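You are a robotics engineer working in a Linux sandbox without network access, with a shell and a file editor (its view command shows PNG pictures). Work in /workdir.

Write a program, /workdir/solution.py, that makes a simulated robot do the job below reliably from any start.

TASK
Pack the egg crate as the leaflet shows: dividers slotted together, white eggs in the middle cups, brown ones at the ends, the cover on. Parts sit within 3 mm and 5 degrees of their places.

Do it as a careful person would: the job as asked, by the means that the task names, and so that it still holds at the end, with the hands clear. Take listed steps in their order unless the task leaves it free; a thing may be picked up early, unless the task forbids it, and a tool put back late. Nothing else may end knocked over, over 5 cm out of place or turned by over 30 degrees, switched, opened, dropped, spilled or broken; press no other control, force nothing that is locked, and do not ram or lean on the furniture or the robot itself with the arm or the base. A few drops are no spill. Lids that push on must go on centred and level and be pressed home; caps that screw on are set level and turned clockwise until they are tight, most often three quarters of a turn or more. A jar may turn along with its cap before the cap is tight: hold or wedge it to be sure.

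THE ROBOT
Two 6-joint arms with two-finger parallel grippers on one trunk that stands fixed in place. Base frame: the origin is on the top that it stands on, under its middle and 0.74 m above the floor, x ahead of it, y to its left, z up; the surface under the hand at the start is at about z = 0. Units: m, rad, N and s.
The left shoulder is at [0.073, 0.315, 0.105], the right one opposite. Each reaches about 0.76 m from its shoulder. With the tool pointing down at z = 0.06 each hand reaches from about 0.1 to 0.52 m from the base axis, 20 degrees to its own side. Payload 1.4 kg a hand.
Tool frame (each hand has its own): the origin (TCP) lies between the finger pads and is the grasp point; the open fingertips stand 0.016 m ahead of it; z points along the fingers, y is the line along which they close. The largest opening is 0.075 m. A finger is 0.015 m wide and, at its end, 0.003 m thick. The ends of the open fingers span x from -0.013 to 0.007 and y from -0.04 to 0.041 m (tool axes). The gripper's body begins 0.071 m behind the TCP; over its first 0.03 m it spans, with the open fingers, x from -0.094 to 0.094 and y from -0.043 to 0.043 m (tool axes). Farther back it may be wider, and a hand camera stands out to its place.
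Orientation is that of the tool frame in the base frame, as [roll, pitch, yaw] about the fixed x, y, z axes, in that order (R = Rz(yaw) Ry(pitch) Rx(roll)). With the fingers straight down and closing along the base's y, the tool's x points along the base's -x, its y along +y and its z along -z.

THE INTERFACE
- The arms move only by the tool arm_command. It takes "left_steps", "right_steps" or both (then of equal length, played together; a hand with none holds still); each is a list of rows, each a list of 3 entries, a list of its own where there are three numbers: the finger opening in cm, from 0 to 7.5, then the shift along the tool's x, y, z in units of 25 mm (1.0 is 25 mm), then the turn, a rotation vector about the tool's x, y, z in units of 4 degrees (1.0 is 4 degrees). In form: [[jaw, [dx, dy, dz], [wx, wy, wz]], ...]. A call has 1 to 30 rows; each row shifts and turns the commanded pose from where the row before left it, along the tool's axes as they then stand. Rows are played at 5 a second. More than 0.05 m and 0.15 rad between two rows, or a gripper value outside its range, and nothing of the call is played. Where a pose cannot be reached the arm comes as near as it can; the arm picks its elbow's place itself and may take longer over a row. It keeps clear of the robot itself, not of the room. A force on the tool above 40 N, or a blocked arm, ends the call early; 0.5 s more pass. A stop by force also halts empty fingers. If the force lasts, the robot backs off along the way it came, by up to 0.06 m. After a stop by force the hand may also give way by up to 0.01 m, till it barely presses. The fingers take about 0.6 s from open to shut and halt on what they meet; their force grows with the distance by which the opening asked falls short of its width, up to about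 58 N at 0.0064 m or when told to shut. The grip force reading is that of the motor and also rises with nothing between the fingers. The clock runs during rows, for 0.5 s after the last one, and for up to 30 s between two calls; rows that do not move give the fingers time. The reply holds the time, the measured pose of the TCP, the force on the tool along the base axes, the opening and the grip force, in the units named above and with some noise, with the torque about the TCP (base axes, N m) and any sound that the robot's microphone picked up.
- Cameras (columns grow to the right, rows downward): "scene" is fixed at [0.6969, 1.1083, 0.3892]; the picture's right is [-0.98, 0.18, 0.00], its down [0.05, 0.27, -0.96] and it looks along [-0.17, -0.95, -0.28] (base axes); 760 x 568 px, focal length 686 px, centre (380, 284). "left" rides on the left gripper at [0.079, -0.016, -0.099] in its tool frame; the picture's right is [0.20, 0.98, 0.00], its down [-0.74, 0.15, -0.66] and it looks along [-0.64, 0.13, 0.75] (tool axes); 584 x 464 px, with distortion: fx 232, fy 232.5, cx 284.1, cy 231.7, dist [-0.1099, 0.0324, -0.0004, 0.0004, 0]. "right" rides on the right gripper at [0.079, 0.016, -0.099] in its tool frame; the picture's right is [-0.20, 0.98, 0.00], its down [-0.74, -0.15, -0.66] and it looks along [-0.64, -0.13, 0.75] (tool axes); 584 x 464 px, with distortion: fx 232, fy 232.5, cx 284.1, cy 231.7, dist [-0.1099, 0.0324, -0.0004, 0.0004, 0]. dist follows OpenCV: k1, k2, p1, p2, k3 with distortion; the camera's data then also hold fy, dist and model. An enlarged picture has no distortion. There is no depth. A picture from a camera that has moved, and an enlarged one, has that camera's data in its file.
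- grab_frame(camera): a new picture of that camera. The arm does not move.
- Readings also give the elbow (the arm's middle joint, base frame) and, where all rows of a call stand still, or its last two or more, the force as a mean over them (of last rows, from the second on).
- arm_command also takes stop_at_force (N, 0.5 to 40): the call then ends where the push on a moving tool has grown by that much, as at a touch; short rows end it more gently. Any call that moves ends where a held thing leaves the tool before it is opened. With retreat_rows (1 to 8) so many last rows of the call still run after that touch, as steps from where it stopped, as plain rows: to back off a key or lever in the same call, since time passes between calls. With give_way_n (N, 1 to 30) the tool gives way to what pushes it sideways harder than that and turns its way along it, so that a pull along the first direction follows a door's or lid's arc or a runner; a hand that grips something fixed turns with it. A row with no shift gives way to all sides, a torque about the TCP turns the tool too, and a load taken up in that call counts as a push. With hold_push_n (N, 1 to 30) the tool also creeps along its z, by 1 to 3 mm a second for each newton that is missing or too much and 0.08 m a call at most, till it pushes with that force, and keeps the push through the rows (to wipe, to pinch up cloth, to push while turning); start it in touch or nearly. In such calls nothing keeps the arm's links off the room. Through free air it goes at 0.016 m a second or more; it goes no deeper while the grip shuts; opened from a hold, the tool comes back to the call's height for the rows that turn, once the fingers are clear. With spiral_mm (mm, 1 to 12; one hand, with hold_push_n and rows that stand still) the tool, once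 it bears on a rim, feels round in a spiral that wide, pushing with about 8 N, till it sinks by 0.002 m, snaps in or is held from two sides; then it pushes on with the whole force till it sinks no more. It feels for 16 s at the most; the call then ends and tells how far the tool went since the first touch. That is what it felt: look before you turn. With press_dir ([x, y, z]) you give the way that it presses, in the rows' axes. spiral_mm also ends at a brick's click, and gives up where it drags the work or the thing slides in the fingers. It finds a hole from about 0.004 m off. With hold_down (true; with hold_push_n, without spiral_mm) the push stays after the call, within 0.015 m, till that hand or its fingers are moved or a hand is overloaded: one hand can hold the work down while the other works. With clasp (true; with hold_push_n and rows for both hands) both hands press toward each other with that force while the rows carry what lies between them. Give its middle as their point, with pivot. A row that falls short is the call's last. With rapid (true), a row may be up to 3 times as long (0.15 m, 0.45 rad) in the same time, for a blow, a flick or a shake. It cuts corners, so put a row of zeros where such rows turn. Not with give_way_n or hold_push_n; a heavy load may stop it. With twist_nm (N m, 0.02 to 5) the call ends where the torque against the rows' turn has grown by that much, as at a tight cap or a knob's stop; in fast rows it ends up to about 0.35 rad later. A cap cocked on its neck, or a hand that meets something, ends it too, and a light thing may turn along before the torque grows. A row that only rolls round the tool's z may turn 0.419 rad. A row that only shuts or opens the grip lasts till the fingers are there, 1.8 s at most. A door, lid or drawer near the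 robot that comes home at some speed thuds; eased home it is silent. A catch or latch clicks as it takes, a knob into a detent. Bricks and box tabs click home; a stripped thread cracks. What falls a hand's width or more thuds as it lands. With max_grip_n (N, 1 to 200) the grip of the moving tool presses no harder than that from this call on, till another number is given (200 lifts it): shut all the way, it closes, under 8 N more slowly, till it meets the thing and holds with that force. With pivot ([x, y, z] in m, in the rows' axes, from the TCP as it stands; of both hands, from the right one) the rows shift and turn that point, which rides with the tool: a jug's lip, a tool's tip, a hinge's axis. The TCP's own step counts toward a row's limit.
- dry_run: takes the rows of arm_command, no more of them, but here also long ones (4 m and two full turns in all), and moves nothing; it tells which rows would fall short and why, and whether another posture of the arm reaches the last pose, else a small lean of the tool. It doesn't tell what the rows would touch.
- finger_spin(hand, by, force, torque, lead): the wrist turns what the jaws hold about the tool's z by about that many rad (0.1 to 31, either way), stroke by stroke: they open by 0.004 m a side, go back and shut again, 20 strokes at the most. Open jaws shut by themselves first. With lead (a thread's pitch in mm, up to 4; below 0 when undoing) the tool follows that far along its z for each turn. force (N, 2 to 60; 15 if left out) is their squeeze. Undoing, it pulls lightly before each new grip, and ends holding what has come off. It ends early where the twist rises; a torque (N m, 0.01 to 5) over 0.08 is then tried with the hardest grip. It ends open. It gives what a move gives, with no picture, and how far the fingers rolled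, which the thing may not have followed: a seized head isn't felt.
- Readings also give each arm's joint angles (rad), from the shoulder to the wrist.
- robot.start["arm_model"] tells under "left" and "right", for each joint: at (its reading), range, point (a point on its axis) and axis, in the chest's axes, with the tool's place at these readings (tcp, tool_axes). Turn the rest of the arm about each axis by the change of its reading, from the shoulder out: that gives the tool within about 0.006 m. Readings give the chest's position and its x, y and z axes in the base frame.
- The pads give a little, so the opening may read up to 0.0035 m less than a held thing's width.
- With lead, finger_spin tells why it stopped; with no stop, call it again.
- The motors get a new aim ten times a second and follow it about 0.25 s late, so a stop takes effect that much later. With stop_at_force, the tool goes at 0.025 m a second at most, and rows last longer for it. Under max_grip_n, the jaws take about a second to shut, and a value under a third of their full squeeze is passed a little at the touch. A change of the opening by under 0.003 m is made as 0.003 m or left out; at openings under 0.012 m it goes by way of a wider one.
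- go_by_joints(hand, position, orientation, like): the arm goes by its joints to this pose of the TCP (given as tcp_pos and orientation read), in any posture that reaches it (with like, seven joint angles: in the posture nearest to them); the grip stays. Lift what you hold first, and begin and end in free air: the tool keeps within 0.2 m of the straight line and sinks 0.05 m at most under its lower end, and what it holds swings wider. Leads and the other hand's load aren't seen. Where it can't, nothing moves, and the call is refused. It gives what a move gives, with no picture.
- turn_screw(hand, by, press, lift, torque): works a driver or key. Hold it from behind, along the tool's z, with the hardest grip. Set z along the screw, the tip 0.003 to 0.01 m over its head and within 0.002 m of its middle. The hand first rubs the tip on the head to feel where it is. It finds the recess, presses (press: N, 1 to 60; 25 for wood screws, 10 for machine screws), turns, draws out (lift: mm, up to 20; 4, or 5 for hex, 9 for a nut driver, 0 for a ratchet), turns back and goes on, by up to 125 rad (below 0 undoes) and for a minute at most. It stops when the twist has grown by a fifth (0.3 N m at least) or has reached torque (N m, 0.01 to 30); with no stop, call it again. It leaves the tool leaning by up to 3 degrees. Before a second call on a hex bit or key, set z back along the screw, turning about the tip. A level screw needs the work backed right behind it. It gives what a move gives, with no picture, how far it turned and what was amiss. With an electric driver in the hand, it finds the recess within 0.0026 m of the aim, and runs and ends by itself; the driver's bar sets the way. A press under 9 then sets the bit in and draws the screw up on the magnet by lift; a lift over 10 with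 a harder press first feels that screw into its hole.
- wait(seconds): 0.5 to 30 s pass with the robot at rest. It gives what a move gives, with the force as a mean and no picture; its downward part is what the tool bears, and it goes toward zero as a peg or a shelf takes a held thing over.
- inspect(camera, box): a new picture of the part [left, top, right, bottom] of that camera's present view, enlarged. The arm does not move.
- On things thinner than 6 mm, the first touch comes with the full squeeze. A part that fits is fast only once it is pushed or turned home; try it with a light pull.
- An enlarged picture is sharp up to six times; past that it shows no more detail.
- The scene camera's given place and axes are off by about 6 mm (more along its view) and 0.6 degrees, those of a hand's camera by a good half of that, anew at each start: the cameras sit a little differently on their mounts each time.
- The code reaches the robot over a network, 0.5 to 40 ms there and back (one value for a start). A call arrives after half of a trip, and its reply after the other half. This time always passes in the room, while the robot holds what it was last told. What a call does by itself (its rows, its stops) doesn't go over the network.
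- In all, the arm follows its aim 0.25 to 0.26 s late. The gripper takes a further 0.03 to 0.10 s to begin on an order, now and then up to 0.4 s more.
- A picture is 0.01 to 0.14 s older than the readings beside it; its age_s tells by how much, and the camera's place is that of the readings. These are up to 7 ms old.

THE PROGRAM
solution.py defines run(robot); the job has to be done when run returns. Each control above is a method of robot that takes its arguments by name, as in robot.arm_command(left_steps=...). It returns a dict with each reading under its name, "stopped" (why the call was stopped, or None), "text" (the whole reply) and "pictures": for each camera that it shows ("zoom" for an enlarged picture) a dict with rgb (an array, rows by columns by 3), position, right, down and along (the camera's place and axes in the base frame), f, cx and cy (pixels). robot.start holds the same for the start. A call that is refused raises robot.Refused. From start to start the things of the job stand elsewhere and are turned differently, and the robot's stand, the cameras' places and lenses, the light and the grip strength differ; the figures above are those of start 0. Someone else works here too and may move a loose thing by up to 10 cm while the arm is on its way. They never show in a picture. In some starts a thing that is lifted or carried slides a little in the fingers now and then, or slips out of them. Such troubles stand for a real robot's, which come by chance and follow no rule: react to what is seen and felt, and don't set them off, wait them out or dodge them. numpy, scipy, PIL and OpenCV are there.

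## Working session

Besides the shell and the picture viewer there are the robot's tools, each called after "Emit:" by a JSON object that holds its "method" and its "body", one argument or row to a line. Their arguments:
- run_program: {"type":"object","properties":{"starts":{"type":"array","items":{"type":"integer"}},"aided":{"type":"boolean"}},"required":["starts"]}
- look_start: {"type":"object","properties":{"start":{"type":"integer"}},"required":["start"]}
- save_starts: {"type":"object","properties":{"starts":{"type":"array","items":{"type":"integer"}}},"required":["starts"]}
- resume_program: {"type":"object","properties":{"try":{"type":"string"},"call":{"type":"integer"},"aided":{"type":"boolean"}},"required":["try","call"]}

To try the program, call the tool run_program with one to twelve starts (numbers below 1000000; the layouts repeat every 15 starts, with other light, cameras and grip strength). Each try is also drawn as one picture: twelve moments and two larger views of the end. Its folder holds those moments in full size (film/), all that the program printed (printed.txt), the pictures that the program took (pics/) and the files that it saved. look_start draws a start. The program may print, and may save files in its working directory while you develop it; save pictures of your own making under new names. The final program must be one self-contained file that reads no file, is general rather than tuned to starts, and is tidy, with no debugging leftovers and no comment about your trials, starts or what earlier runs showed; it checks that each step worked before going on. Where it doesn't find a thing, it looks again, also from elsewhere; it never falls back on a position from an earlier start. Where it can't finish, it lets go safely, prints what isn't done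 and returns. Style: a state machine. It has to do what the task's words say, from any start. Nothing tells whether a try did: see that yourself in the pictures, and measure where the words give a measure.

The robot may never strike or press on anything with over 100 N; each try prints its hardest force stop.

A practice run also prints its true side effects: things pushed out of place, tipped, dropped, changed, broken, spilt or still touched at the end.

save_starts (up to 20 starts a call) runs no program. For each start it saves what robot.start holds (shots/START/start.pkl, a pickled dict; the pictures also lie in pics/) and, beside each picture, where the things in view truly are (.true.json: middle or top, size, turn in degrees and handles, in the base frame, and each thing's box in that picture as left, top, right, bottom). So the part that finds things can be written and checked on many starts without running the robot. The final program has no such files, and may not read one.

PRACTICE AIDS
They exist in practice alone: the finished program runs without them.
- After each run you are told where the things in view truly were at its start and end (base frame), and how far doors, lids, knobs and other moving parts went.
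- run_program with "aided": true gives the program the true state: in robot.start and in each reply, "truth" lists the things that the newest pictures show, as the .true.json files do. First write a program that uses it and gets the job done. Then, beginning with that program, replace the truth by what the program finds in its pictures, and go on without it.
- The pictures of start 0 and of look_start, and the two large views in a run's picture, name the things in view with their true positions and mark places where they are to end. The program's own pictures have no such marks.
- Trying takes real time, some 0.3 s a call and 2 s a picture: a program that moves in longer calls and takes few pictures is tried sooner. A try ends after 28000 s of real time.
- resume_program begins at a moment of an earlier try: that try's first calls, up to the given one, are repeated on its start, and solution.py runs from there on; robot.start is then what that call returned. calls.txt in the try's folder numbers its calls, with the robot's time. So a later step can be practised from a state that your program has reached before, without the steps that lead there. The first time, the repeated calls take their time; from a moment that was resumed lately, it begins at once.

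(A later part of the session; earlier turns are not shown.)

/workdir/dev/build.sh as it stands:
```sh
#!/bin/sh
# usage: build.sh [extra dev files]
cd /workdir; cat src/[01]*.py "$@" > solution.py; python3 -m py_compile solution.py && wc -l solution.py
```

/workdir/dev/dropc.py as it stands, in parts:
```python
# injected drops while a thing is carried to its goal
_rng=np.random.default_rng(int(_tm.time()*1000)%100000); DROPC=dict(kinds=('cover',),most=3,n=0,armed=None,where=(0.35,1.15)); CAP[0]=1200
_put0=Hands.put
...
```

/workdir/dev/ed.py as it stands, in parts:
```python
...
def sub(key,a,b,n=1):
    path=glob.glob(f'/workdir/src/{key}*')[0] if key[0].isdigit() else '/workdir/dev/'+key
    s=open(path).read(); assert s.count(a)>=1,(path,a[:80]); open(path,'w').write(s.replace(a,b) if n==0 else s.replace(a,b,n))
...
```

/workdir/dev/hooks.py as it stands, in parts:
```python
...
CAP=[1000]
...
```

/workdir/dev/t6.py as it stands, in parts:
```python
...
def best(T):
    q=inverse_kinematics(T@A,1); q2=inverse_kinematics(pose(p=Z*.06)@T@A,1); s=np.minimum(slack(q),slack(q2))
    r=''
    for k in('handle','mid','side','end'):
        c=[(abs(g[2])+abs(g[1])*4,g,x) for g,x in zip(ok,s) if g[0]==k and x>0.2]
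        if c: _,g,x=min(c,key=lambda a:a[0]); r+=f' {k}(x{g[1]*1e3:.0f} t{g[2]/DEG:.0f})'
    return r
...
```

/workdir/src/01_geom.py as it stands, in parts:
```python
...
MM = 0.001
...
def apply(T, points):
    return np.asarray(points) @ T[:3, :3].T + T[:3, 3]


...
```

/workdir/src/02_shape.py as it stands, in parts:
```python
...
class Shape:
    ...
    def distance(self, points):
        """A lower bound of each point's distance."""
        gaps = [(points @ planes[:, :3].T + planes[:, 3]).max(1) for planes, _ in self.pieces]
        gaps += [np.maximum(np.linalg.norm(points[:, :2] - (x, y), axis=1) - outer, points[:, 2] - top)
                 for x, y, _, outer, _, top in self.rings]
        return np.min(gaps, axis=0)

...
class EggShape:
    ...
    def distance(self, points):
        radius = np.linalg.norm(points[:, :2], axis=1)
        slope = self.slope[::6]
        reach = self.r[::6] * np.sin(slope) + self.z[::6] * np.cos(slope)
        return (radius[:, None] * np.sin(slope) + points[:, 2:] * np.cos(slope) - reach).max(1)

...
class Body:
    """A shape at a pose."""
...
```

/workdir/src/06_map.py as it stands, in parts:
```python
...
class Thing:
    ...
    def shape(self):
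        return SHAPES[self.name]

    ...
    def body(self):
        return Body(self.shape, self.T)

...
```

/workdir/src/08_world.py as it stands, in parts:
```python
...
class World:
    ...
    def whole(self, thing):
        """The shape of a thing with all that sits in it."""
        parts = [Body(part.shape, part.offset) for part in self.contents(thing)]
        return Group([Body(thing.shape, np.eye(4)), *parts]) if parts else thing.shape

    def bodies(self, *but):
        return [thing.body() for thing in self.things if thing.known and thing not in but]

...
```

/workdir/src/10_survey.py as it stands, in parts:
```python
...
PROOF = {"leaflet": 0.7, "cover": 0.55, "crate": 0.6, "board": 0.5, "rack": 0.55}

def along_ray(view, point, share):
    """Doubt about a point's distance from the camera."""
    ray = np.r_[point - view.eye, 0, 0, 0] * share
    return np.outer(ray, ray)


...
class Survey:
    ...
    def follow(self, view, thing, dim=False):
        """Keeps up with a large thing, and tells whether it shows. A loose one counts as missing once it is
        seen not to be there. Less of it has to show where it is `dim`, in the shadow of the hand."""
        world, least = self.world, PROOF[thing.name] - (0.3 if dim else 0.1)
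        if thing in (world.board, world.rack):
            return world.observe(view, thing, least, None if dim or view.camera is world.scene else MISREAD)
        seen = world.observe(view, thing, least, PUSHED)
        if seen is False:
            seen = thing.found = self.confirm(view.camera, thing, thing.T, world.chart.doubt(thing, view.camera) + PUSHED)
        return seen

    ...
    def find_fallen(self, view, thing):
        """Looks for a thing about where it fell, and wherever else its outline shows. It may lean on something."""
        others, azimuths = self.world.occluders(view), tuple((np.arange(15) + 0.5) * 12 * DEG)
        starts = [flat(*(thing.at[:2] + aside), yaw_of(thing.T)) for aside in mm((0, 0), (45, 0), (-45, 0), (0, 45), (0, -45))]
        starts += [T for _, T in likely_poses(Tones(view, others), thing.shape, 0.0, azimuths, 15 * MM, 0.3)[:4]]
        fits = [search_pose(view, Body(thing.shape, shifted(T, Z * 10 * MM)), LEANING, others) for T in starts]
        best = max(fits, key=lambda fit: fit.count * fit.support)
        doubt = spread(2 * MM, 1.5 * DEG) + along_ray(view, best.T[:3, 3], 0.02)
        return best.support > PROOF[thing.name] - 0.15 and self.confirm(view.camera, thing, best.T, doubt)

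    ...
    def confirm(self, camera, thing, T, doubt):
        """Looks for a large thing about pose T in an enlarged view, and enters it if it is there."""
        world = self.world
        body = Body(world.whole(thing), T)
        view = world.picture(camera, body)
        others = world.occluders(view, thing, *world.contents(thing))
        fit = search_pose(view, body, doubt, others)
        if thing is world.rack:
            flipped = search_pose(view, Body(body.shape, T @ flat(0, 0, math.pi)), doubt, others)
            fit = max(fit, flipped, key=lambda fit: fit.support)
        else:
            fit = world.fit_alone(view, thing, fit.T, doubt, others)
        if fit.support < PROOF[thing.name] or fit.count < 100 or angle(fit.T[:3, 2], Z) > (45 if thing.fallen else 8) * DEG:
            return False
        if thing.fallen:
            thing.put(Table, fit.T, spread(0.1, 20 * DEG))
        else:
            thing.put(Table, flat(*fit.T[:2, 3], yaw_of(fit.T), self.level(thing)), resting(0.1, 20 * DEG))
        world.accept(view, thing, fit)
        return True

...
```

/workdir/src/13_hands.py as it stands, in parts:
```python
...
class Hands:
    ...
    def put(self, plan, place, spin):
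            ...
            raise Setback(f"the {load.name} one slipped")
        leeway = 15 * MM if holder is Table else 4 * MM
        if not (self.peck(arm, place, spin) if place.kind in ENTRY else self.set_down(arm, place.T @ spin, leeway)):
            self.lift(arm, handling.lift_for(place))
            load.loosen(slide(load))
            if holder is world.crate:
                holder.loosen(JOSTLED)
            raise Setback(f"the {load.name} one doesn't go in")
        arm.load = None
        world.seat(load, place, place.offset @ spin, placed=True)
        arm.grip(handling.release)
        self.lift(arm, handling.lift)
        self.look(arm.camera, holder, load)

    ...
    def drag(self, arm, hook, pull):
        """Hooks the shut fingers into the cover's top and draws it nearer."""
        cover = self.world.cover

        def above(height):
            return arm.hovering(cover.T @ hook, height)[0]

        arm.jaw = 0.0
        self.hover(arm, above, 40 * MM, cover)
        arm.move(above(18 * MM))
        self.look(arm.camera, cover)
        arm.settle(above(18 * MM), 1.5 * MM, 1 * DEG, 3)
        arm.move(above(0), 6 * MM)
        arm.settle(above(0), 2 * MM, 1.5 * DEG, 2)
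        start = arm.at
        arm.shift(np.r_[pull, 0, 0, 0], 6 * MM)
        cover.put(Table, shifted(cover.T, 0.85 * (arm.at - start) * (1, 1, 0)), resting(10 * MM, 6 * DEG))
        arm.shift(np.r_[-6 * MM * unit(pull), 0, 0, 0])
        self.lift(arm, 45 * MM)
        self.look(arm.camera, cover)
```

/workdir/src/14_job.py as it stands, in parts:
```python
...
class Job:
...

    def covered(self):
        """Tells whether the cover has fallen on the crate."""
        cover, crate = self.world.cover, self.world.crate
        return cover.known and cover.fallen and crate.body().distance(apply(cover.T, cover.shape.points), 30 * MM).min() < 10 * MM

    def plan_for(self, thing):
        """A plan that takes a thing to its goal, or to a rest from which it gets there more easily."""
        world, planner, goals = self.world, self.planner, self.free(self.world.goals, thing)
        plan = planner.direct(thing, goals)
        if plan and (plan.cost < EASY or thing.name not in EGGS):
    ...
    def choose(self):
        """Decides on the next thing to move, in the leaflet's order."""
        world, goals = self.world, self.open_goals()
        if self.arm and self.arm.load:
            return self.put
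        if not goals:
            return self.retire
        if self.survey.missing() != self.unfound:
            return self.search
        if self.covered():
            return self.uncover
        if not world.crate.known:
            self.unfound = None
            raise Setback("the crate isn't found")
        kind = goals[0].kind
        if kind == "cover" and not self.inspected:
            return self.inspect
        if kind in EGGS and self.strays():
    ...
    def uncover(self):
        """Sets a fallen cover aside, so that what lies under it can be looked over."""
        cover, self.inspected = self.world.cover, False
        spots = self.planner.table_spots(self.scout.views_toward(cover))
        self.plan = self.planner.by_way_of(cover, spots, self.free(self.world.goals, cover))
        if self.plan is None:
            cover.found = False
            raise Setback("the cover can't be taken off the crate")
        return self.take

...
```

View /workdir/runs/056_start61/film.png

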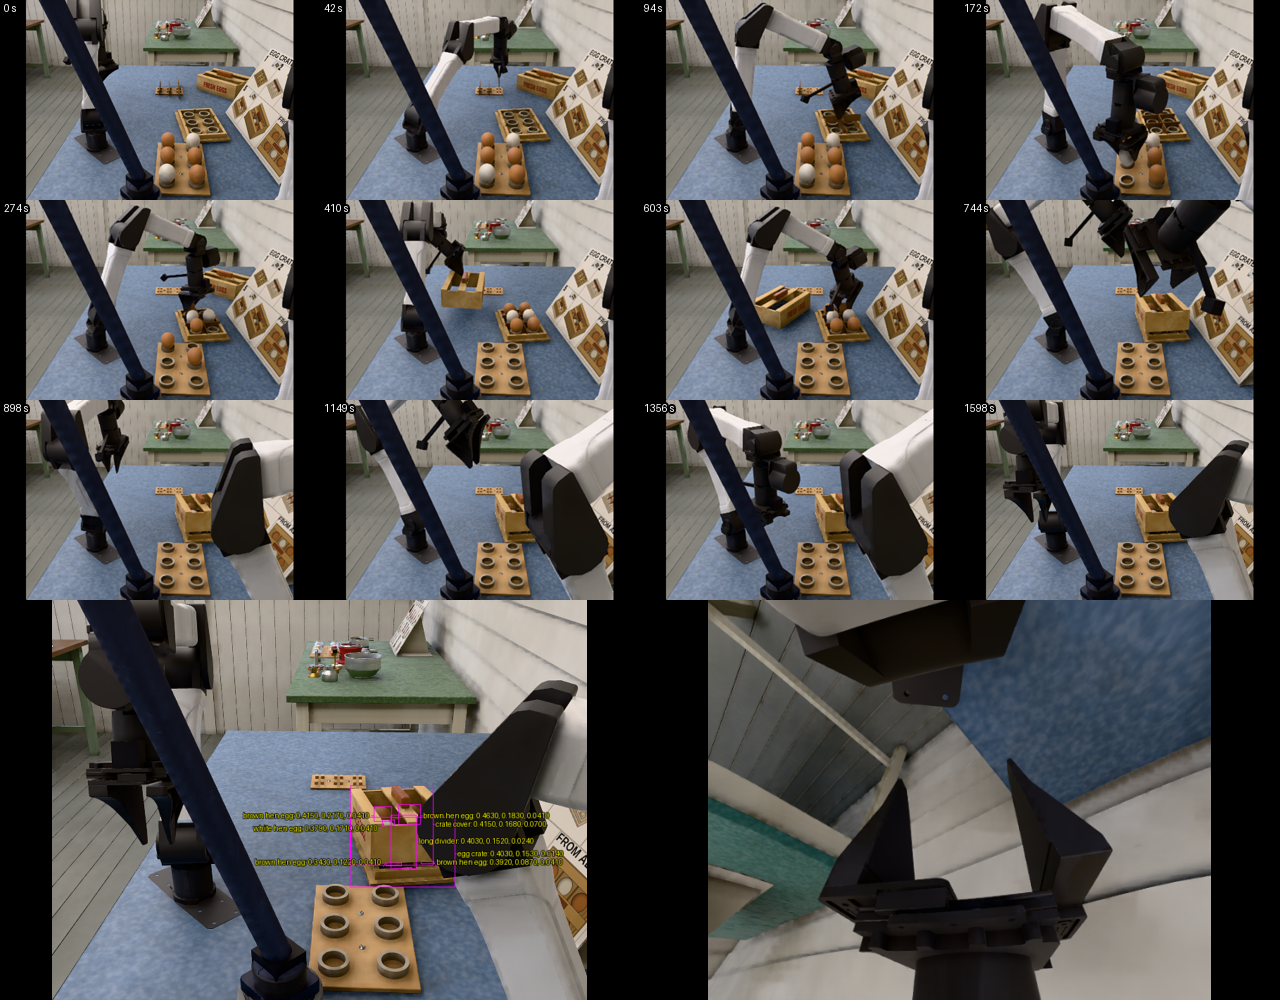

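```bash
cd /workdir && cat > /tmp/e.py <<'EOF'
exec(open('/workdir/dev/ed.py').read())
sub('14','''    def covered(self):
        """Tells whether the cover has fallen on the crate."""
        cover, crate = self.world.cover, self.world.crate
        return cover.known and cover.fallen and crate.body().distance(apply(cover.T, cover.shape.points), 30 * MM).min() < 10 * MM

''','')
sub('14','if self.covered():','if world.covered():')
sub('08','''    def bodies(self, *but):
        return [thing.body()''','''    def covered(self):
        """Tells whether the cover has fallen on the crate."""
        cover, crate = self.cover, self.crate
        if not (cover.known and cover.fallen and crate.known):
            return False
        return Body(self.whole(crate), crate.T).distance(apply(cover.T, cover.shape.points), 30 * MM).min() < 10 * MM

    def bodies(self, *but):
        return [thing.body()''')
sub('10','''        world, least = self.world, PROOF[thing.name] - (0.3 if dim else 0.1)
''','''        world, least = self.world, proof(thing) - (0.3 if dim else 0.1)
        if thing is world.crate and world.covered():
            return None
''')
sub('10','''def along_ray(''','''def proof(thing):
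    return PROOF[thing.name] - 0.1 * thing.fallen


def along_ray(''')
sub('10','return best.support > PROOF[thing.name] - 0.15 and','return best.support > proof(thing) - 0.1 and')
sub('10','if fit.support < PROOF[thing.name] or fit.count < 100','if fit.support < proof(thing) or fit.count < 100')
EOF
python3 /tmp/e.py && cat dev/ed.py && grep -n "fallen" src/*.py | cut -c1-170
```

```text
import glob
def sub(key,a,b,n=1):
    path=glob.glob(f'/workdir/src/{key}*')[0] if key[0].isdigit() else '/workdir/dev/'+key
    s=open(path).read(); assert s.count(a)>=1,(path,a[:80]); open(path,'w').write(s.replace(a,b) if n==0 else s.replace(a,b,n))
def cut(key,a,b,new):
    """replace from the start of a up to (not including) b"""
    path=glob.glob(f'/workdir/src/{key}*')[0] if key[0].isdigit() else '/workdir/dev/'+key
    s=open(path).read(); i=s.index(a); j=len(s) if b is None else s.index(b,i); open(path,'w').write(s[:i]+new+s[j:])
src/06_map.py:87:        self.found, self.fallen = False, False
src/06_map.py:125:        self.found, self.fallen = False, True
src/08_world.py:68:        """Tells whether the cover has fallen on the crate."""
src/08_world.py:70:        if not (cover.known and cover.fallen and crate.known):
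src/10_survey.py:16:    return PROOF[thing.name] - 0.1 * thing.fallen
src/10_survey.py:81:        if world.cover.fallen and not world.cover.found and not self.find_fallen(view, world.cover):
src/10_survey.py:139:    def find_fallen(self, view, thing):
src/10_survey.py:164:        if fit.support < proof(thing) or fit.count < 100 or angle(fit.T[:3, 2], Z) > (45 if thing.fallen else 8) * DEG:
src/10_survey.py:166:        if thing.fallen:
src/11_plan.py:184:        bare |= np.all(np.abs(apply(inv(cover.T), grid)) < mm(125, 95, 50), axis=-1) & (not cover.fallen)
src/13_hands.py:138:        arm.load, thing.fallen = thing, False
src/14_job.py:146:        """Sets a fallen cover aside, so that what lies under it can be looked over."""
```

```bash
cd /workdir && cat > /tmp/e.py <<'EOF'
exec(open('/workdir/dev/ed.py').read())
sub('14','''        cover, self.inspected = self.world.cover, False
''','''        cover = self.world.cover
''')
sub('14','''                arm.load = None
            if arm.at''','''                arm.load, self.inspected = None, False
            if arm.at''')
sub('dropc.py',"most=3,n=0,armed=None,where=(0.35,1.15)); CAP[0]=1200","most=3,n=0,armed=None,where=(0.55,1.15)); CAP[0]=900")
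EOF
python3 /tmp/e.py && sh dev/build.sh dev/hooks.py dev/dropc.py dev/job.py
```

```text
2701 solution.py
```

Emit:
{"method": "run_program", "body": {
  "starts": [61,64,57],
  "aided": true
}}

```text
start 61: the program ran to its end; ended at 441 s after 347 calls; force stops 0; side effects: none; picture: runs/057_start61/film.png
truly, at the start (base frame, m): egg crate middle [0.403, 0.153, 0.014], turned -126.0 degrees; long divider middle [0.583, 0.435, 0.019], turned -135.0 degrees; short divider middle [0.52, 0.499, 0.019], turned -135.0 degrees; short divider middle [0.552, 0.467, 0.019], turned -135.0 degrees; brown hen egg middle [0.211, 0.015, 0.038], turned -135.0 degrees; white hen egg middle [0.267, 0.07, 0.038], turned -135.0 degrees; brown hen egg middle [0.156, -0.04, 0.038], turned -135.0 degrees; brown hen egg middle [0.211, 0.125, 0.038], turned -135.0 degrees; white hen egg middle [0.101, 0.015, 0.038], turned -135.0 degrees; brown hen egg middle [0.156, 0.07, 0.038], turned -135.0 degrees; crate cover middle [0.758, 0.305, 0.047], turned 93.0 degrees; leaflet middle [0.516, -0.074, 0.133], turned -126.0 degrees
truly, at the end (base frame, m): egg crate middle [0.403, 0.153, 0.014], turned -126.0 degrees; long divider middle [0.403, 0.152, 0.024], turned -126.0 degrees; short divider middle [0.422, 0.176, 0.032], turned 143.0 degrees; short divider middle [0.385, 0.129, 0.024], turned 143.0 degrees; brown hen egg middle [0.463, 0.183, 0.041], turned -66.0 degrees; white hen egg middle [0.427, 0.135, 0.041], turned -81.0 degrees; brown hen egg middle [0.344, 0.123, 0.041], turned -48.0 degrees; brown hen egg middle [0.392, 0.087, 0.041], turned -81.0 degrees; white hen egg middle [0.379, 0.171, 0.041], turned 39.0 degrees; brown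 hen egg middle [0.414, 0.219, 0.041], turned -140.0 degrees; crate cover middle [0.415, 0.17, 0.07], turned -128.0 degrees; leaflet middle [0.516, -0.074, 0.133], turned -126.0 degrees
y", line 1559, in follow
    if thing is world.crate and world.covered():
                                ~~~~~~~~~~~~~^^
  File "solution.py", line 1264, in covered
    return Body(self.whole(crate), crate.T).distance(apply(cover.T, cover.shape.points), 30 * MM).min() < 10 * MM
           ~~~~~~~~~~~~~~~~~~~~~~~~~~~~~~~~~~~~~~~~~^^^^^^^^^^^^^^^^^^^^^^^^^^^^^^^^^^^^^^^^^^^^^
  File "solution.py", line 273, in distance
    result[near] = np.minimum(self.shape.distance(local[near]), cap)
                              ^^^^^^^^^^^^^^^^^^^
AttributeError: 'Group' object has no attribute 'distance'

setbacks 2 reseats 0 open ['cover'] calls 347 cpu 73

start 64: the program ran to its end; ended at 451 s after 317 calls; force stops 0; side effects: none; picture: runs/057_start64/film.png
truly, at the start (base frame, m): egg crate middle [0.391, 0.246, 0.014], turned -112.0 degrees; long divider middle [0.583, 0.435, 0.019], turned -135.0 degrees; short divider middle [0.52, 0.499, 0.019], turned -135.0 degrees; short divider middle [0.552, 0.467, 0.019], turned -135.0 degrees; brown hen egg middle [0.211, 0.015, 0.038], turned -135.0 degrees; white hen egg middle [0.267, 0.07, 0.038], turned -135.0 degrees; brown hen egg middle [0.156, -0.04, 0.038], turned -135.0 degrees; brown hen egg middle [0.211, 0.125, 0.038], turned -135.0 degrees; white hen egg middle [0.101, 0.015, 0.038], turned -135.0 degrees; brown hen egg middle [0.156, 0.07, 0.038], turned -135.0 degrees; crate cover middle [0.747, 0.358, 0.047], turned -147.0 degrees; leaflet middle [0.499, -0.087, 0.133], turned -138.0 degrees
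truly, at the end (base frame, m): egg crate middle [0.391, 0.246, 0.014], turned -112.0 degrees; long divider middle [0.391, 0.245, 0.024], turned -112.0 degrees; short divider middle [0.402, 0.273, 0.024], turned 158.0 degrees; short divider middle [0.38, 0.218, 0.024], turned 158.0 degrees; brown hen egg middle [0.386, 0.312, 0.041], turned -52.0 degrees; white hen egg middle [0.363, 0.257, 0.041], turned -156.0 degrees; brown hen egg middle [0.082, -0.173, 0.021], turned -87.0 degrees; brown hen egg middle [0.34, 0.201, 0.041], turned -67.0 degrees; white hen egg middle [0.418, 0.234, 0.041], turned 38.0 degrees; brown hen egg middle [0.441, 0.29, 0.041], turned -36.0 degrees; crate cover middle [0.747, 0.358, 0.047], turned -147.0 degrees; leaflet middle [0.499, -0.087, 0.133], turned -138.0 degrees
setbacks 6 reseats 0 open ['brown', 'cover'] calls 317 cpu 95

start 57: the program ran to its end; ended at 567 s after 423 calls; force stops 0; side effects: none; picture: runs/057_start57/film.png
truly, at the start (base frame, m): egg crate middle [0.487, 0.18, 0.014], turned 22.0 degrees; long divider middle [0.583, 0.435, 0.019], turned -135.0 degrees; short divider middle [0.52, 0.499, 0.019], turned -135.0 degrees; short divider middle [0.552, 0.467, 0.019], turned -135.0 degrees; brown hen egg middle [0.211, 0.015, 0.038], turned -135.0 degrees; white hen egg middle [0.267, 0.07, 0.038], turned -135.0 degrees; brown hen egg middle [0.116, -0.125, 0.028], turned -101.0 degrees; brown hen egg middle [0.211, 0.125, 0.038], turned -135.0 degrees; white hen egg middle [0.101, 0.015, 0.038], turned -135.0 degrees; brown hen egg middle [0.156, 0.07, 0.038], turned -135.0 degrees; crate cover middle [0.719, 0.362, 0.047], turned 87.0 degrees; leaflet middle [0.558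, -0.073, 0.133], turned -134.0 degrees
truly, at the end (base frame, m): egg crate middle [0.487, 0.18, 0.014], turned 22.0 degrees; long divider middle [0.487, 0.179, 0.024], turned -158.0 degrees; short divider middle [0.515, 0.191, 0.024], turned 112.0 degrees; short divider middle [0.459, 0.168, 0.024], turned 112.0 degrees; brown hen egg middle [0.554, 0.175, 0.041], turned -101.0 degrees; white hen egg middle [0.498, 0.152, 0.041], turned -113.0 degrees; brown hen egg middle [0.42, 0.185, 0.041], turned -95.0 degrees; white hen egg middle [0.476, 0.207, 0.041], turned 9.0 degrees; brown hen egg middle [0.531, 0.23, 0.041], turned -81.0 degrees; crate cover middle [0.437, 0.243, 0.067], turned 26.0 degrees; leaflet middle [0.558, -0.073, 0.133], turned -134.0 degrees
y", line 1559, in follow
    if thing is world.crate and world.covered():
                                ~~~~~~~~~~~~~^^
  File "solution.py", line 1264, in covered
    return Body(self.whole(crate), crate.T).distance(apply(cover.T, cover.shape.points), 30 * MM).min() < 10 * MM
           ~~~~~~~~~~~~~~~~~~~~~~~~~~~~~~~~~~~~~~~~~^^^^^^^^^^^^^^^^^^^^^^^^^^^^^^^^^^^^^^^^^^^^^
  File "solution.py", line 273, in distance
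    result[near] = np.minimum(self.shape.distance(local[near]), cap)
                              ^^^^^^^^^^^^^^^^^^^
AttributeError: 'Group' object has no attribute 'distance'

setbacks 1 reseats 0 open ['cover'] calls 423 cpu 99
```

```bash
cd /workdir && python3 dev/sum.py 057 | cut -c1-420
```

```text
#### 057_start57
[[] leaf 4/0.1 cove 6/0.0 crat 5/0.2 long 5/0.1 b4 b4 w4 w5 b4 b12(tilt 67/0 h-94)] L:long/25 L:short/20 L:short/15 EXAM(b,,None,0/1.1) L:brown/11(SHELL 113,-124,29->brown 415,185) e e e e e INSP b1/3.2 L:cover/50(END 713,363,-0->spot 340,390) L:cover/20(HANDLE 340,390,0->cover 482,180) DROP 105 
  *419 injected 1.* SEARCH@421 
  *421 AttributeError: 'Group' object has no attribute 'distance'*
#### 057_start61
[[] leaf 2/0.8 cove 9/1.0 crat 5/0.2 long 9/0.6 w3 b2 b3 b2 b3 w3] L:long/25 L:short/20 L:short/15 e e e e e e INSP b2/3.0 L:cover/50(END 755,312,0->spot 340,390) 
  *289 the cover one isn't where it was.* SEARCH@294 [[]] L:cover/35(END 672,264,-0->spot 310,420) L:cover/10(HANDLE 310,420,-0->cover 400,156) DROP -32 
  *343 injected 1.* SEARCH@345 
  *345 AttributeError: 'Group' object has no attribute 'distance'*
#### 057_start64
[[] leaf 13/0.2 cove 11/0.2 crat 11/-0.3 long 10/-0.3 b11 w12 b11 b11 w12 b12] L:long/25 L:short/15 L:short/15 e e e J:brown e e e 
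  *265 row 9 (left hand): the held thing left the tool; the command* SEARCH@279 [[]] EXAM(b,,None,84/83.1) R:brown/36(SHELL 68,-171,21->brown 383,178) 
  *289 the right arm finds no free way.* R:brown/15(SHELL 68,-170,21->egg 142,-39) 
  *292 the right arm finds no free way.* R:brown/14(SHELL 68,-170,21->egg 142,-39) 
  *295 !! right hand would fall short row 2, 3 (row 2: the arm woul* 
  *295 the right arm finds no free way.* R:brown/14(SHELL 70,-168,22->egg 143,-39) 
  *302 !! right hand would fall short row 2, 3 (row 2: the arm woul* 
  *302 the right arm finds no free way.* R:brown/15(SHELL 70,-169,21->egg 199,127) 
  *309 !! right hand would fall short row 2, 3 (row 2: the arm woul* 
  *309 the right arm finds no free way.* 
  *315 Not done: brown, cover not in place.*
```

View /workdir/runs/057_start64/film.png

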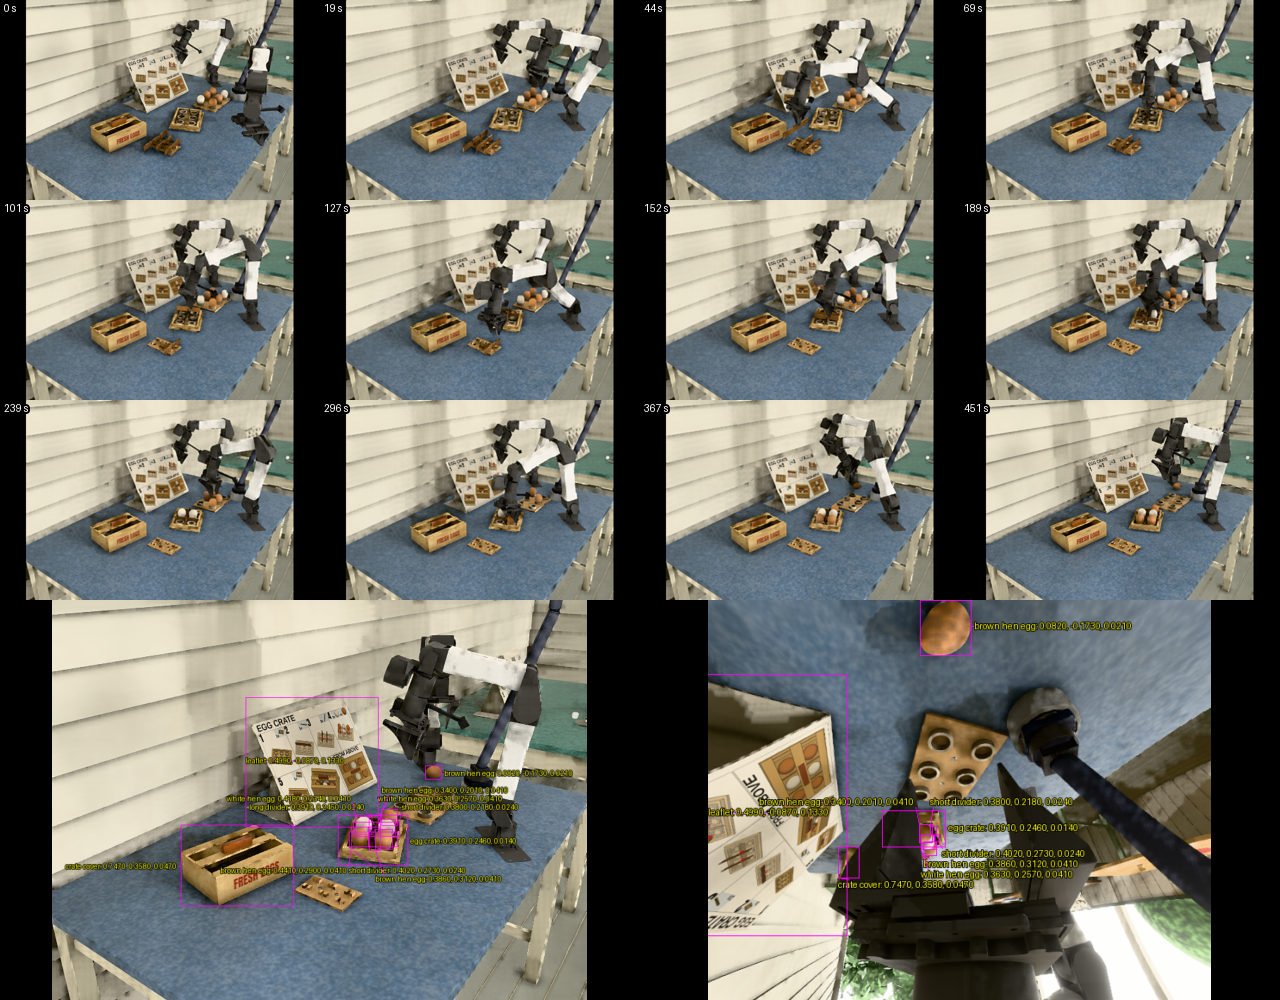

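```bash
cd /workdir && grep -n "!!\|Setback\|PLAN" runs/057_start64/log.txt | tail -22 | cut -c1-520; cat src/05_robot.py
```

```text
85:   PLAN left short at [541.28 466.12   6.14] BY_EDGE cost 1.64 tilt 15 -> short [367.95 217.88  10.68]
120:   PLAN left short at [509.13 497.96   6.12] BY_EDGE cost 1.63 tilt 15 -> short [389.99 273.42  10.72]
153:   PLAN left white at [253.54  70.68  38.35] BY_SHELL cost 1.09 tilt 10 -> white [350.51 256.74  40.75]
180:   PLAN left white at [87.63 16.5  38.17] BY_SHELL cost 1.68 tilt 20 -> white [405.98 233.97  40.62]
207:   PLAN left brown at [198.48 126.53  38.14] BY_SHELL cost 0.91 tilt 10 -> brown [327.81 201.52  40.76]
235:   PLAN left brown at [197.71  16.3   38.38] BY_SHELL cost 1.00 tilt 10 -> brown [373.38 312.54  40.8 ]
262:   PLAN left brown at [142.75  71.57  38.19] BY_SHELL cost 1.15 tilt 10 -> brown [428.93 289.47  40.66]
289:   PLAN left brown at [142.28 -38.74  38.4 ] BY_SHELL cost 1.17 tilt 10 -> brown [383.29 178.47  40.65]
297:Setback: the left arm stopped: stopped in row 9 (left hand): the held thing left the tool; the commanded pose is now the measured one.
340:   PLAN right brown at [  68.26 -170.71   21.15] BY_SHELL cost 3.65 tilt 36 -> brown [383.47 178.43  40.64]
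344:Setback: the right arm finds no free way.
347:   PLAN right brown at [  68.26 -169.92   21.1 ] BY_SHELL cost 3.89 tilt 15 -> egg [142.47 -38.98  38.47]
351:Setback: the right arm finds no free way.
354:   PLAN right brown at [  68.2  -170.08   21.12] BY_SHELL cost 4.43 tilt 14 -> egg [142.5  -38.95  38.47]
360:   !! right hand would fall short row 2, 3 (row 2: the arm would meet the robot's body; short by 0.016 m and 0.0 rad; no clear posture reaches the last pose from here)
361:Setback: the right arm finds no free way.
364:   PLAN right brown at [  69.61 -168.43   21.52] BY_SHELL cost 4.37 tilt 14 -> egg [143.29 -38.51  38.45]
370:   !! right hand would fall short row 2, 3 (row 2: the arm would meet the robot's body; short by 0.016 m and 0.0 rad; no clear posture reaches the last pose from here)
371:Setback: the right arm finds no free way.
374:   PLAN right brown at [  69.7  -168.69   21.49] BY_SHELL cost 4.44 tilt 15 -> egg [199.1  126.6   38.29]
380:   !! right hand would fall short row 2, 3 (row 2: the arm would meet the robot's body; short by 0.008 m and 0.0 rad; no clear posture reaches the last pose from here)
381:Setback: the right arm finds no free way.


# ---------------------------------------------------------------- the robot's build

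SIDES = {"left": 1, "right": -1}
SHOULDER = mm(60, 300, 105)
SHOULDER_OFFSET, UPPER_ARM, FOREARM, WRIST_LINK = mm(20, 264, 252.2, 74)
CRANK = 0.2402
WRIST = mm(-44, 0, -166.3)
# Joints: swing, shoulder, elbow, wrist pitch, wrist bend, roll.
JOINT_LOW = np.array([-2.5, -1.536, 0.17, -1.536, -1.536, -2.059])
JOINT_HIGH = np.array([2.5, 2.059, 2.814, 1.536, 1.536, 2.059])
# With the elbow straighter than this, the hand is slow to come to rest where its readings say.
STRETCHED = 0.45
# With the wrist nearer than this to the swing's axis, the arm can't follow its rows.
LEAST_OUTREACH = 90 * MM
SAG_PER_METRE = np.array([[0, 1.5, 0, 0, 0, 0], [0, 1.5, 2, 0, 0, 0], [0, 1.5, 2, 2.5, 0, 0]]) * DEG
STAND_TILT = -1.1 * DEG
WIDEST = 75 * MM
TIP = 16 * MM
# Cross-sections of a finger: z, then its span in x and in y from the pad's face.
FINGER_LEVELS = mm((16, -7.1, 5.3, 0, 2.7), (-11.1, -29.3, 6, 0.6, 7.3), (-50.7, -63.1, 6.7, 3.3, 23.6))


def shoulder(side):
    return SHOULDER * (1, side, 1)


def inverse_kinematics(T, side):
    """Joint angles for tool poses; out of reach, the elbow is beyond its limits."""
    x, z = T[..., :3, 0], T[..., :3, 2]
    wrist = T[..., :3, 3] + T[..., :3, :3] @ WRIST - shoulder(side)
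    heading = np.arctan2(wrist[..., 1], wrist[..., 0])
    out = np.stack([np.cos(heading), np.sin(heading), 0 * heading], -1)
    bend = np.arcsin(np.clip((z * np.cross(Z, out)).sum(-1), -1, 1))
    pitch = np.arctan2((z * out).sum(-1), z[..., 2]) % (2 * math.pi)
    r = np.hypot(wrist[..., 0], wrist[..., 1]) - SHOULDER_OFFSET - WRIST_LINK * np.sin(pitch)
    h = wrist[..., 2] - WRIST_LINK * np.cos(pitch)
    cosine = (r * r + h * h - UPPER_ARM ** 2 - FOREARM ** 2) / (2 * UPPER_ARM * FOREARM)
    elbow = np.arccos(np.clip(cosine, -1, 1))
    lift = np.arctan2(r, h) - np.arctan2(FOREARM * np.sin(elbow), UPPER_ARM + FOREARM * np.cos(elbow))
    x0 = out * np.cos(pitch)[..., None] - Z * np.sin(pitch)[..., None]
    roll = np.arctan2((np.cross(x0, x) * z).sum(-1), (x0 * x).sum(-1))
    return np.stack([heading, lift, elbow, pitch - lift - elbow - CRANK, bend, roll], -1)


def forward_kinematics(q, side):
    """Tool poses for joint angles, and the corners of the arm from the shoulder to the wrist."""
    heading, lift, elbow, pitch, bend, roll = np.moveaxis(np.asarray(q)[..., None], -2, 0)
    pitch = pitch + lift + elbow + CRANK
    out = X * np.cos(heading) + Y * np.sin(heading)
    joints = [shoulder(side) + SHOULDER_OFFSET * out]
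    links = ((UPPER_ARM, lift), (FOREARM * math.sin(CRANK), lift + elbow + CRANK - math.pi / 2),
             (FOREARM * math.cos(CRANK), lift + elbow + CRANK), (WRIST_LINK, pitch))
    for length, slope in links:
        joints.append(joints[-1] + length * (out * np.sin(slope) + Z * np.cos(slope)))
    z = (out * np.sin(pitch) + Z * np.cos(pitch)) * np.cos(bend) + np.cross(Z, out) * np.sin(bend)
    x0 = out * np.cos(pitch) - Z * np.sin(pitch)
    x = x0 * np.cos(roll) + np.cross(z, x0) * np.sin(roll)
    T = np.zeros(x.shape[:-1] + (4, 4))
    T[..., :3, :3], T[..., 3, 3] = np.stack([x, np.cross(z, x), z], -1), 1
    T[..., :3, 3] = joints[-1] - T[..., :3, :3] @ WRIST
    return T, np.stack(joints, -2)


def slack(q):
    """How far the joints are from their nearest limit; negative out of reach."""
    return np.minimum(q - JOINT_LOW, JOINT_HIGH - q).min(-1)


def outreach(q):
    """How far the wrist is from the axis about which the arm swings."""
    slopes = np.cumsum(q[..., 1:4], -1) + (0, 0, CRANK)
    return SHOULDER_OFFSET + np.sin(slopes) @ (UPPER_ARM, FOREARM, WRIST_LINK)


def leaned(tools, pivots, side, strained, leans):
    """Tool poses leaned outward about their pivots, by one angle after the other while they are `strained`."""
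    axes, result = unit(np.cross(tools[:, :3, 3] - shoulder(side), Z)), tools.copy()
    for lean in leans:
        some = np.flatnonzero(strained(result))
        if not len(some):
            break
        R = turn(axes[some] * lean)
        result[some, :3, :3] = R @ tools[some, :3, :3]
        result[some, :3, 3] = np.einsum("nij,nj->ni", R, (tools[:, :3, 3] - pivots)[some]) + pivots[some]
    return result


def sag(q):
    """How far the joints give under the arm's weight, unseen by their readings."""
    slopes = np.cumsum(q[..., 1:4], -1) + (0, 0, CRANK)
    return (np.sin(slopes) * (UPPER_ARM, FOREARM, 130 * MM)) @ SAG_PER_METRE


@functools.lru_cache(maxsize=64)
def hand_shape(width, side):
    """The gripper at this opening; only the fingers carry edge points."""
    shape, half = Shape(), width / 2
    for s in (-1, 1):
        for levels in zip(FINGER_LEVELS, FINGER_LEVELS[1:]):
            shape.hull([(x, s * (half + y), z) for z, x0, x1, y0, y1 in levels for x in (x0, x1) for y in (y0, y1)],
                       HAND, 2 * MM)
        shape.box(mm(-90, 14), s * np.array([0, half + 28 * MM]), mm(-72, -52), HAND, 0)
    shape.box(mm(-94, 14), mm(-48, 48), mm(-96, -72), HAND, 0)
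    shape.box(mm(-78, -10), mm(-36, 36), mm(-136, -96), HAND, 0)
    shape.box(mm(-120, -10), mm(-36, 36), mm(-200, -136), HAND, 0)
    return shape.box(mm(82, 106), mm(-14, 14) - side * 16 * MM, mm(-130, -103), HAND, 0)


@functools.lru_cache(maxsize=64)
def hand_points(width, side):
    """Points over the gripper's surface, closest at the fingertips."""
    points = []
    for z in mm(16, 11, 5, -2, -11, -24, -37, -50.7):
        x0, x1, y0, y1 = (np.interp(-z, -FINGER_LEVELS[:, 0], FINGER_LEVELS[:, k]) for k in range(1, 5))
        points += [(x, s * (width / 2 + y), z) for x in np.linspace(x0, x1, 4) for y in (y0, y1) for s in (-1, 1)]
    ys = np.linspace(-1, 1, 5)
    points += itertools.product(np.linspace(-90, 14, 5) * MM, ys * (width / 2 + 28 * MM), mm(-54, -72))
    points += itertools.product(np.linspace(-94, 14, 3) * MM, ys[::2] * 48 * MM, mm(-74, -98))
    points += itertools.product(mm(-124, -65, -4), mm(-42, 42), mm(-134, -200))
    points += itertools.product(mm(20, 50, 76, 94, 112), mm(-19, 0, 19) - side * 16 * MM, mm(-134, -92))
    return np.array(points)


def limb(a, b, radius):
    """An eight-sided bar from a to b."""
    ring = [(radius * math.cos(t), radius * math.sin(t)) for t in np.arange(8) * math.pi / 4]
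    ends = (-0.6 * radius, np.linalg.norm(b - a) + 0.6 * radius)
    return Body(Shape().hull([(x, y, z) for x, y in ring for z in ends], HAND, 0), pose(swing(Z, b - a), a))


LIMB_RADIUS = 42 * MM
TRUNK = [limb(mm(0, 0, 0), mm(0, 0, 45), 53 * MM), limb(mm(0, 0, 70), mm(-170, 0, 540), 34 * MM)]
TRUNK += [limb(shoulder(side) * (1, 1, 0), shoulder(side), 59 * MM) for side in SIDES.values()]
# The robot itself keeps its arms well apart; this is the room that each takes up when it stands aside.
ARM_SPACING = 20 * MM
PARKED = {side: limb(shoulder(side), shoulder(side) + Z * UPPER_ARM, 90 * MM) for side in SIDES.values()}
```

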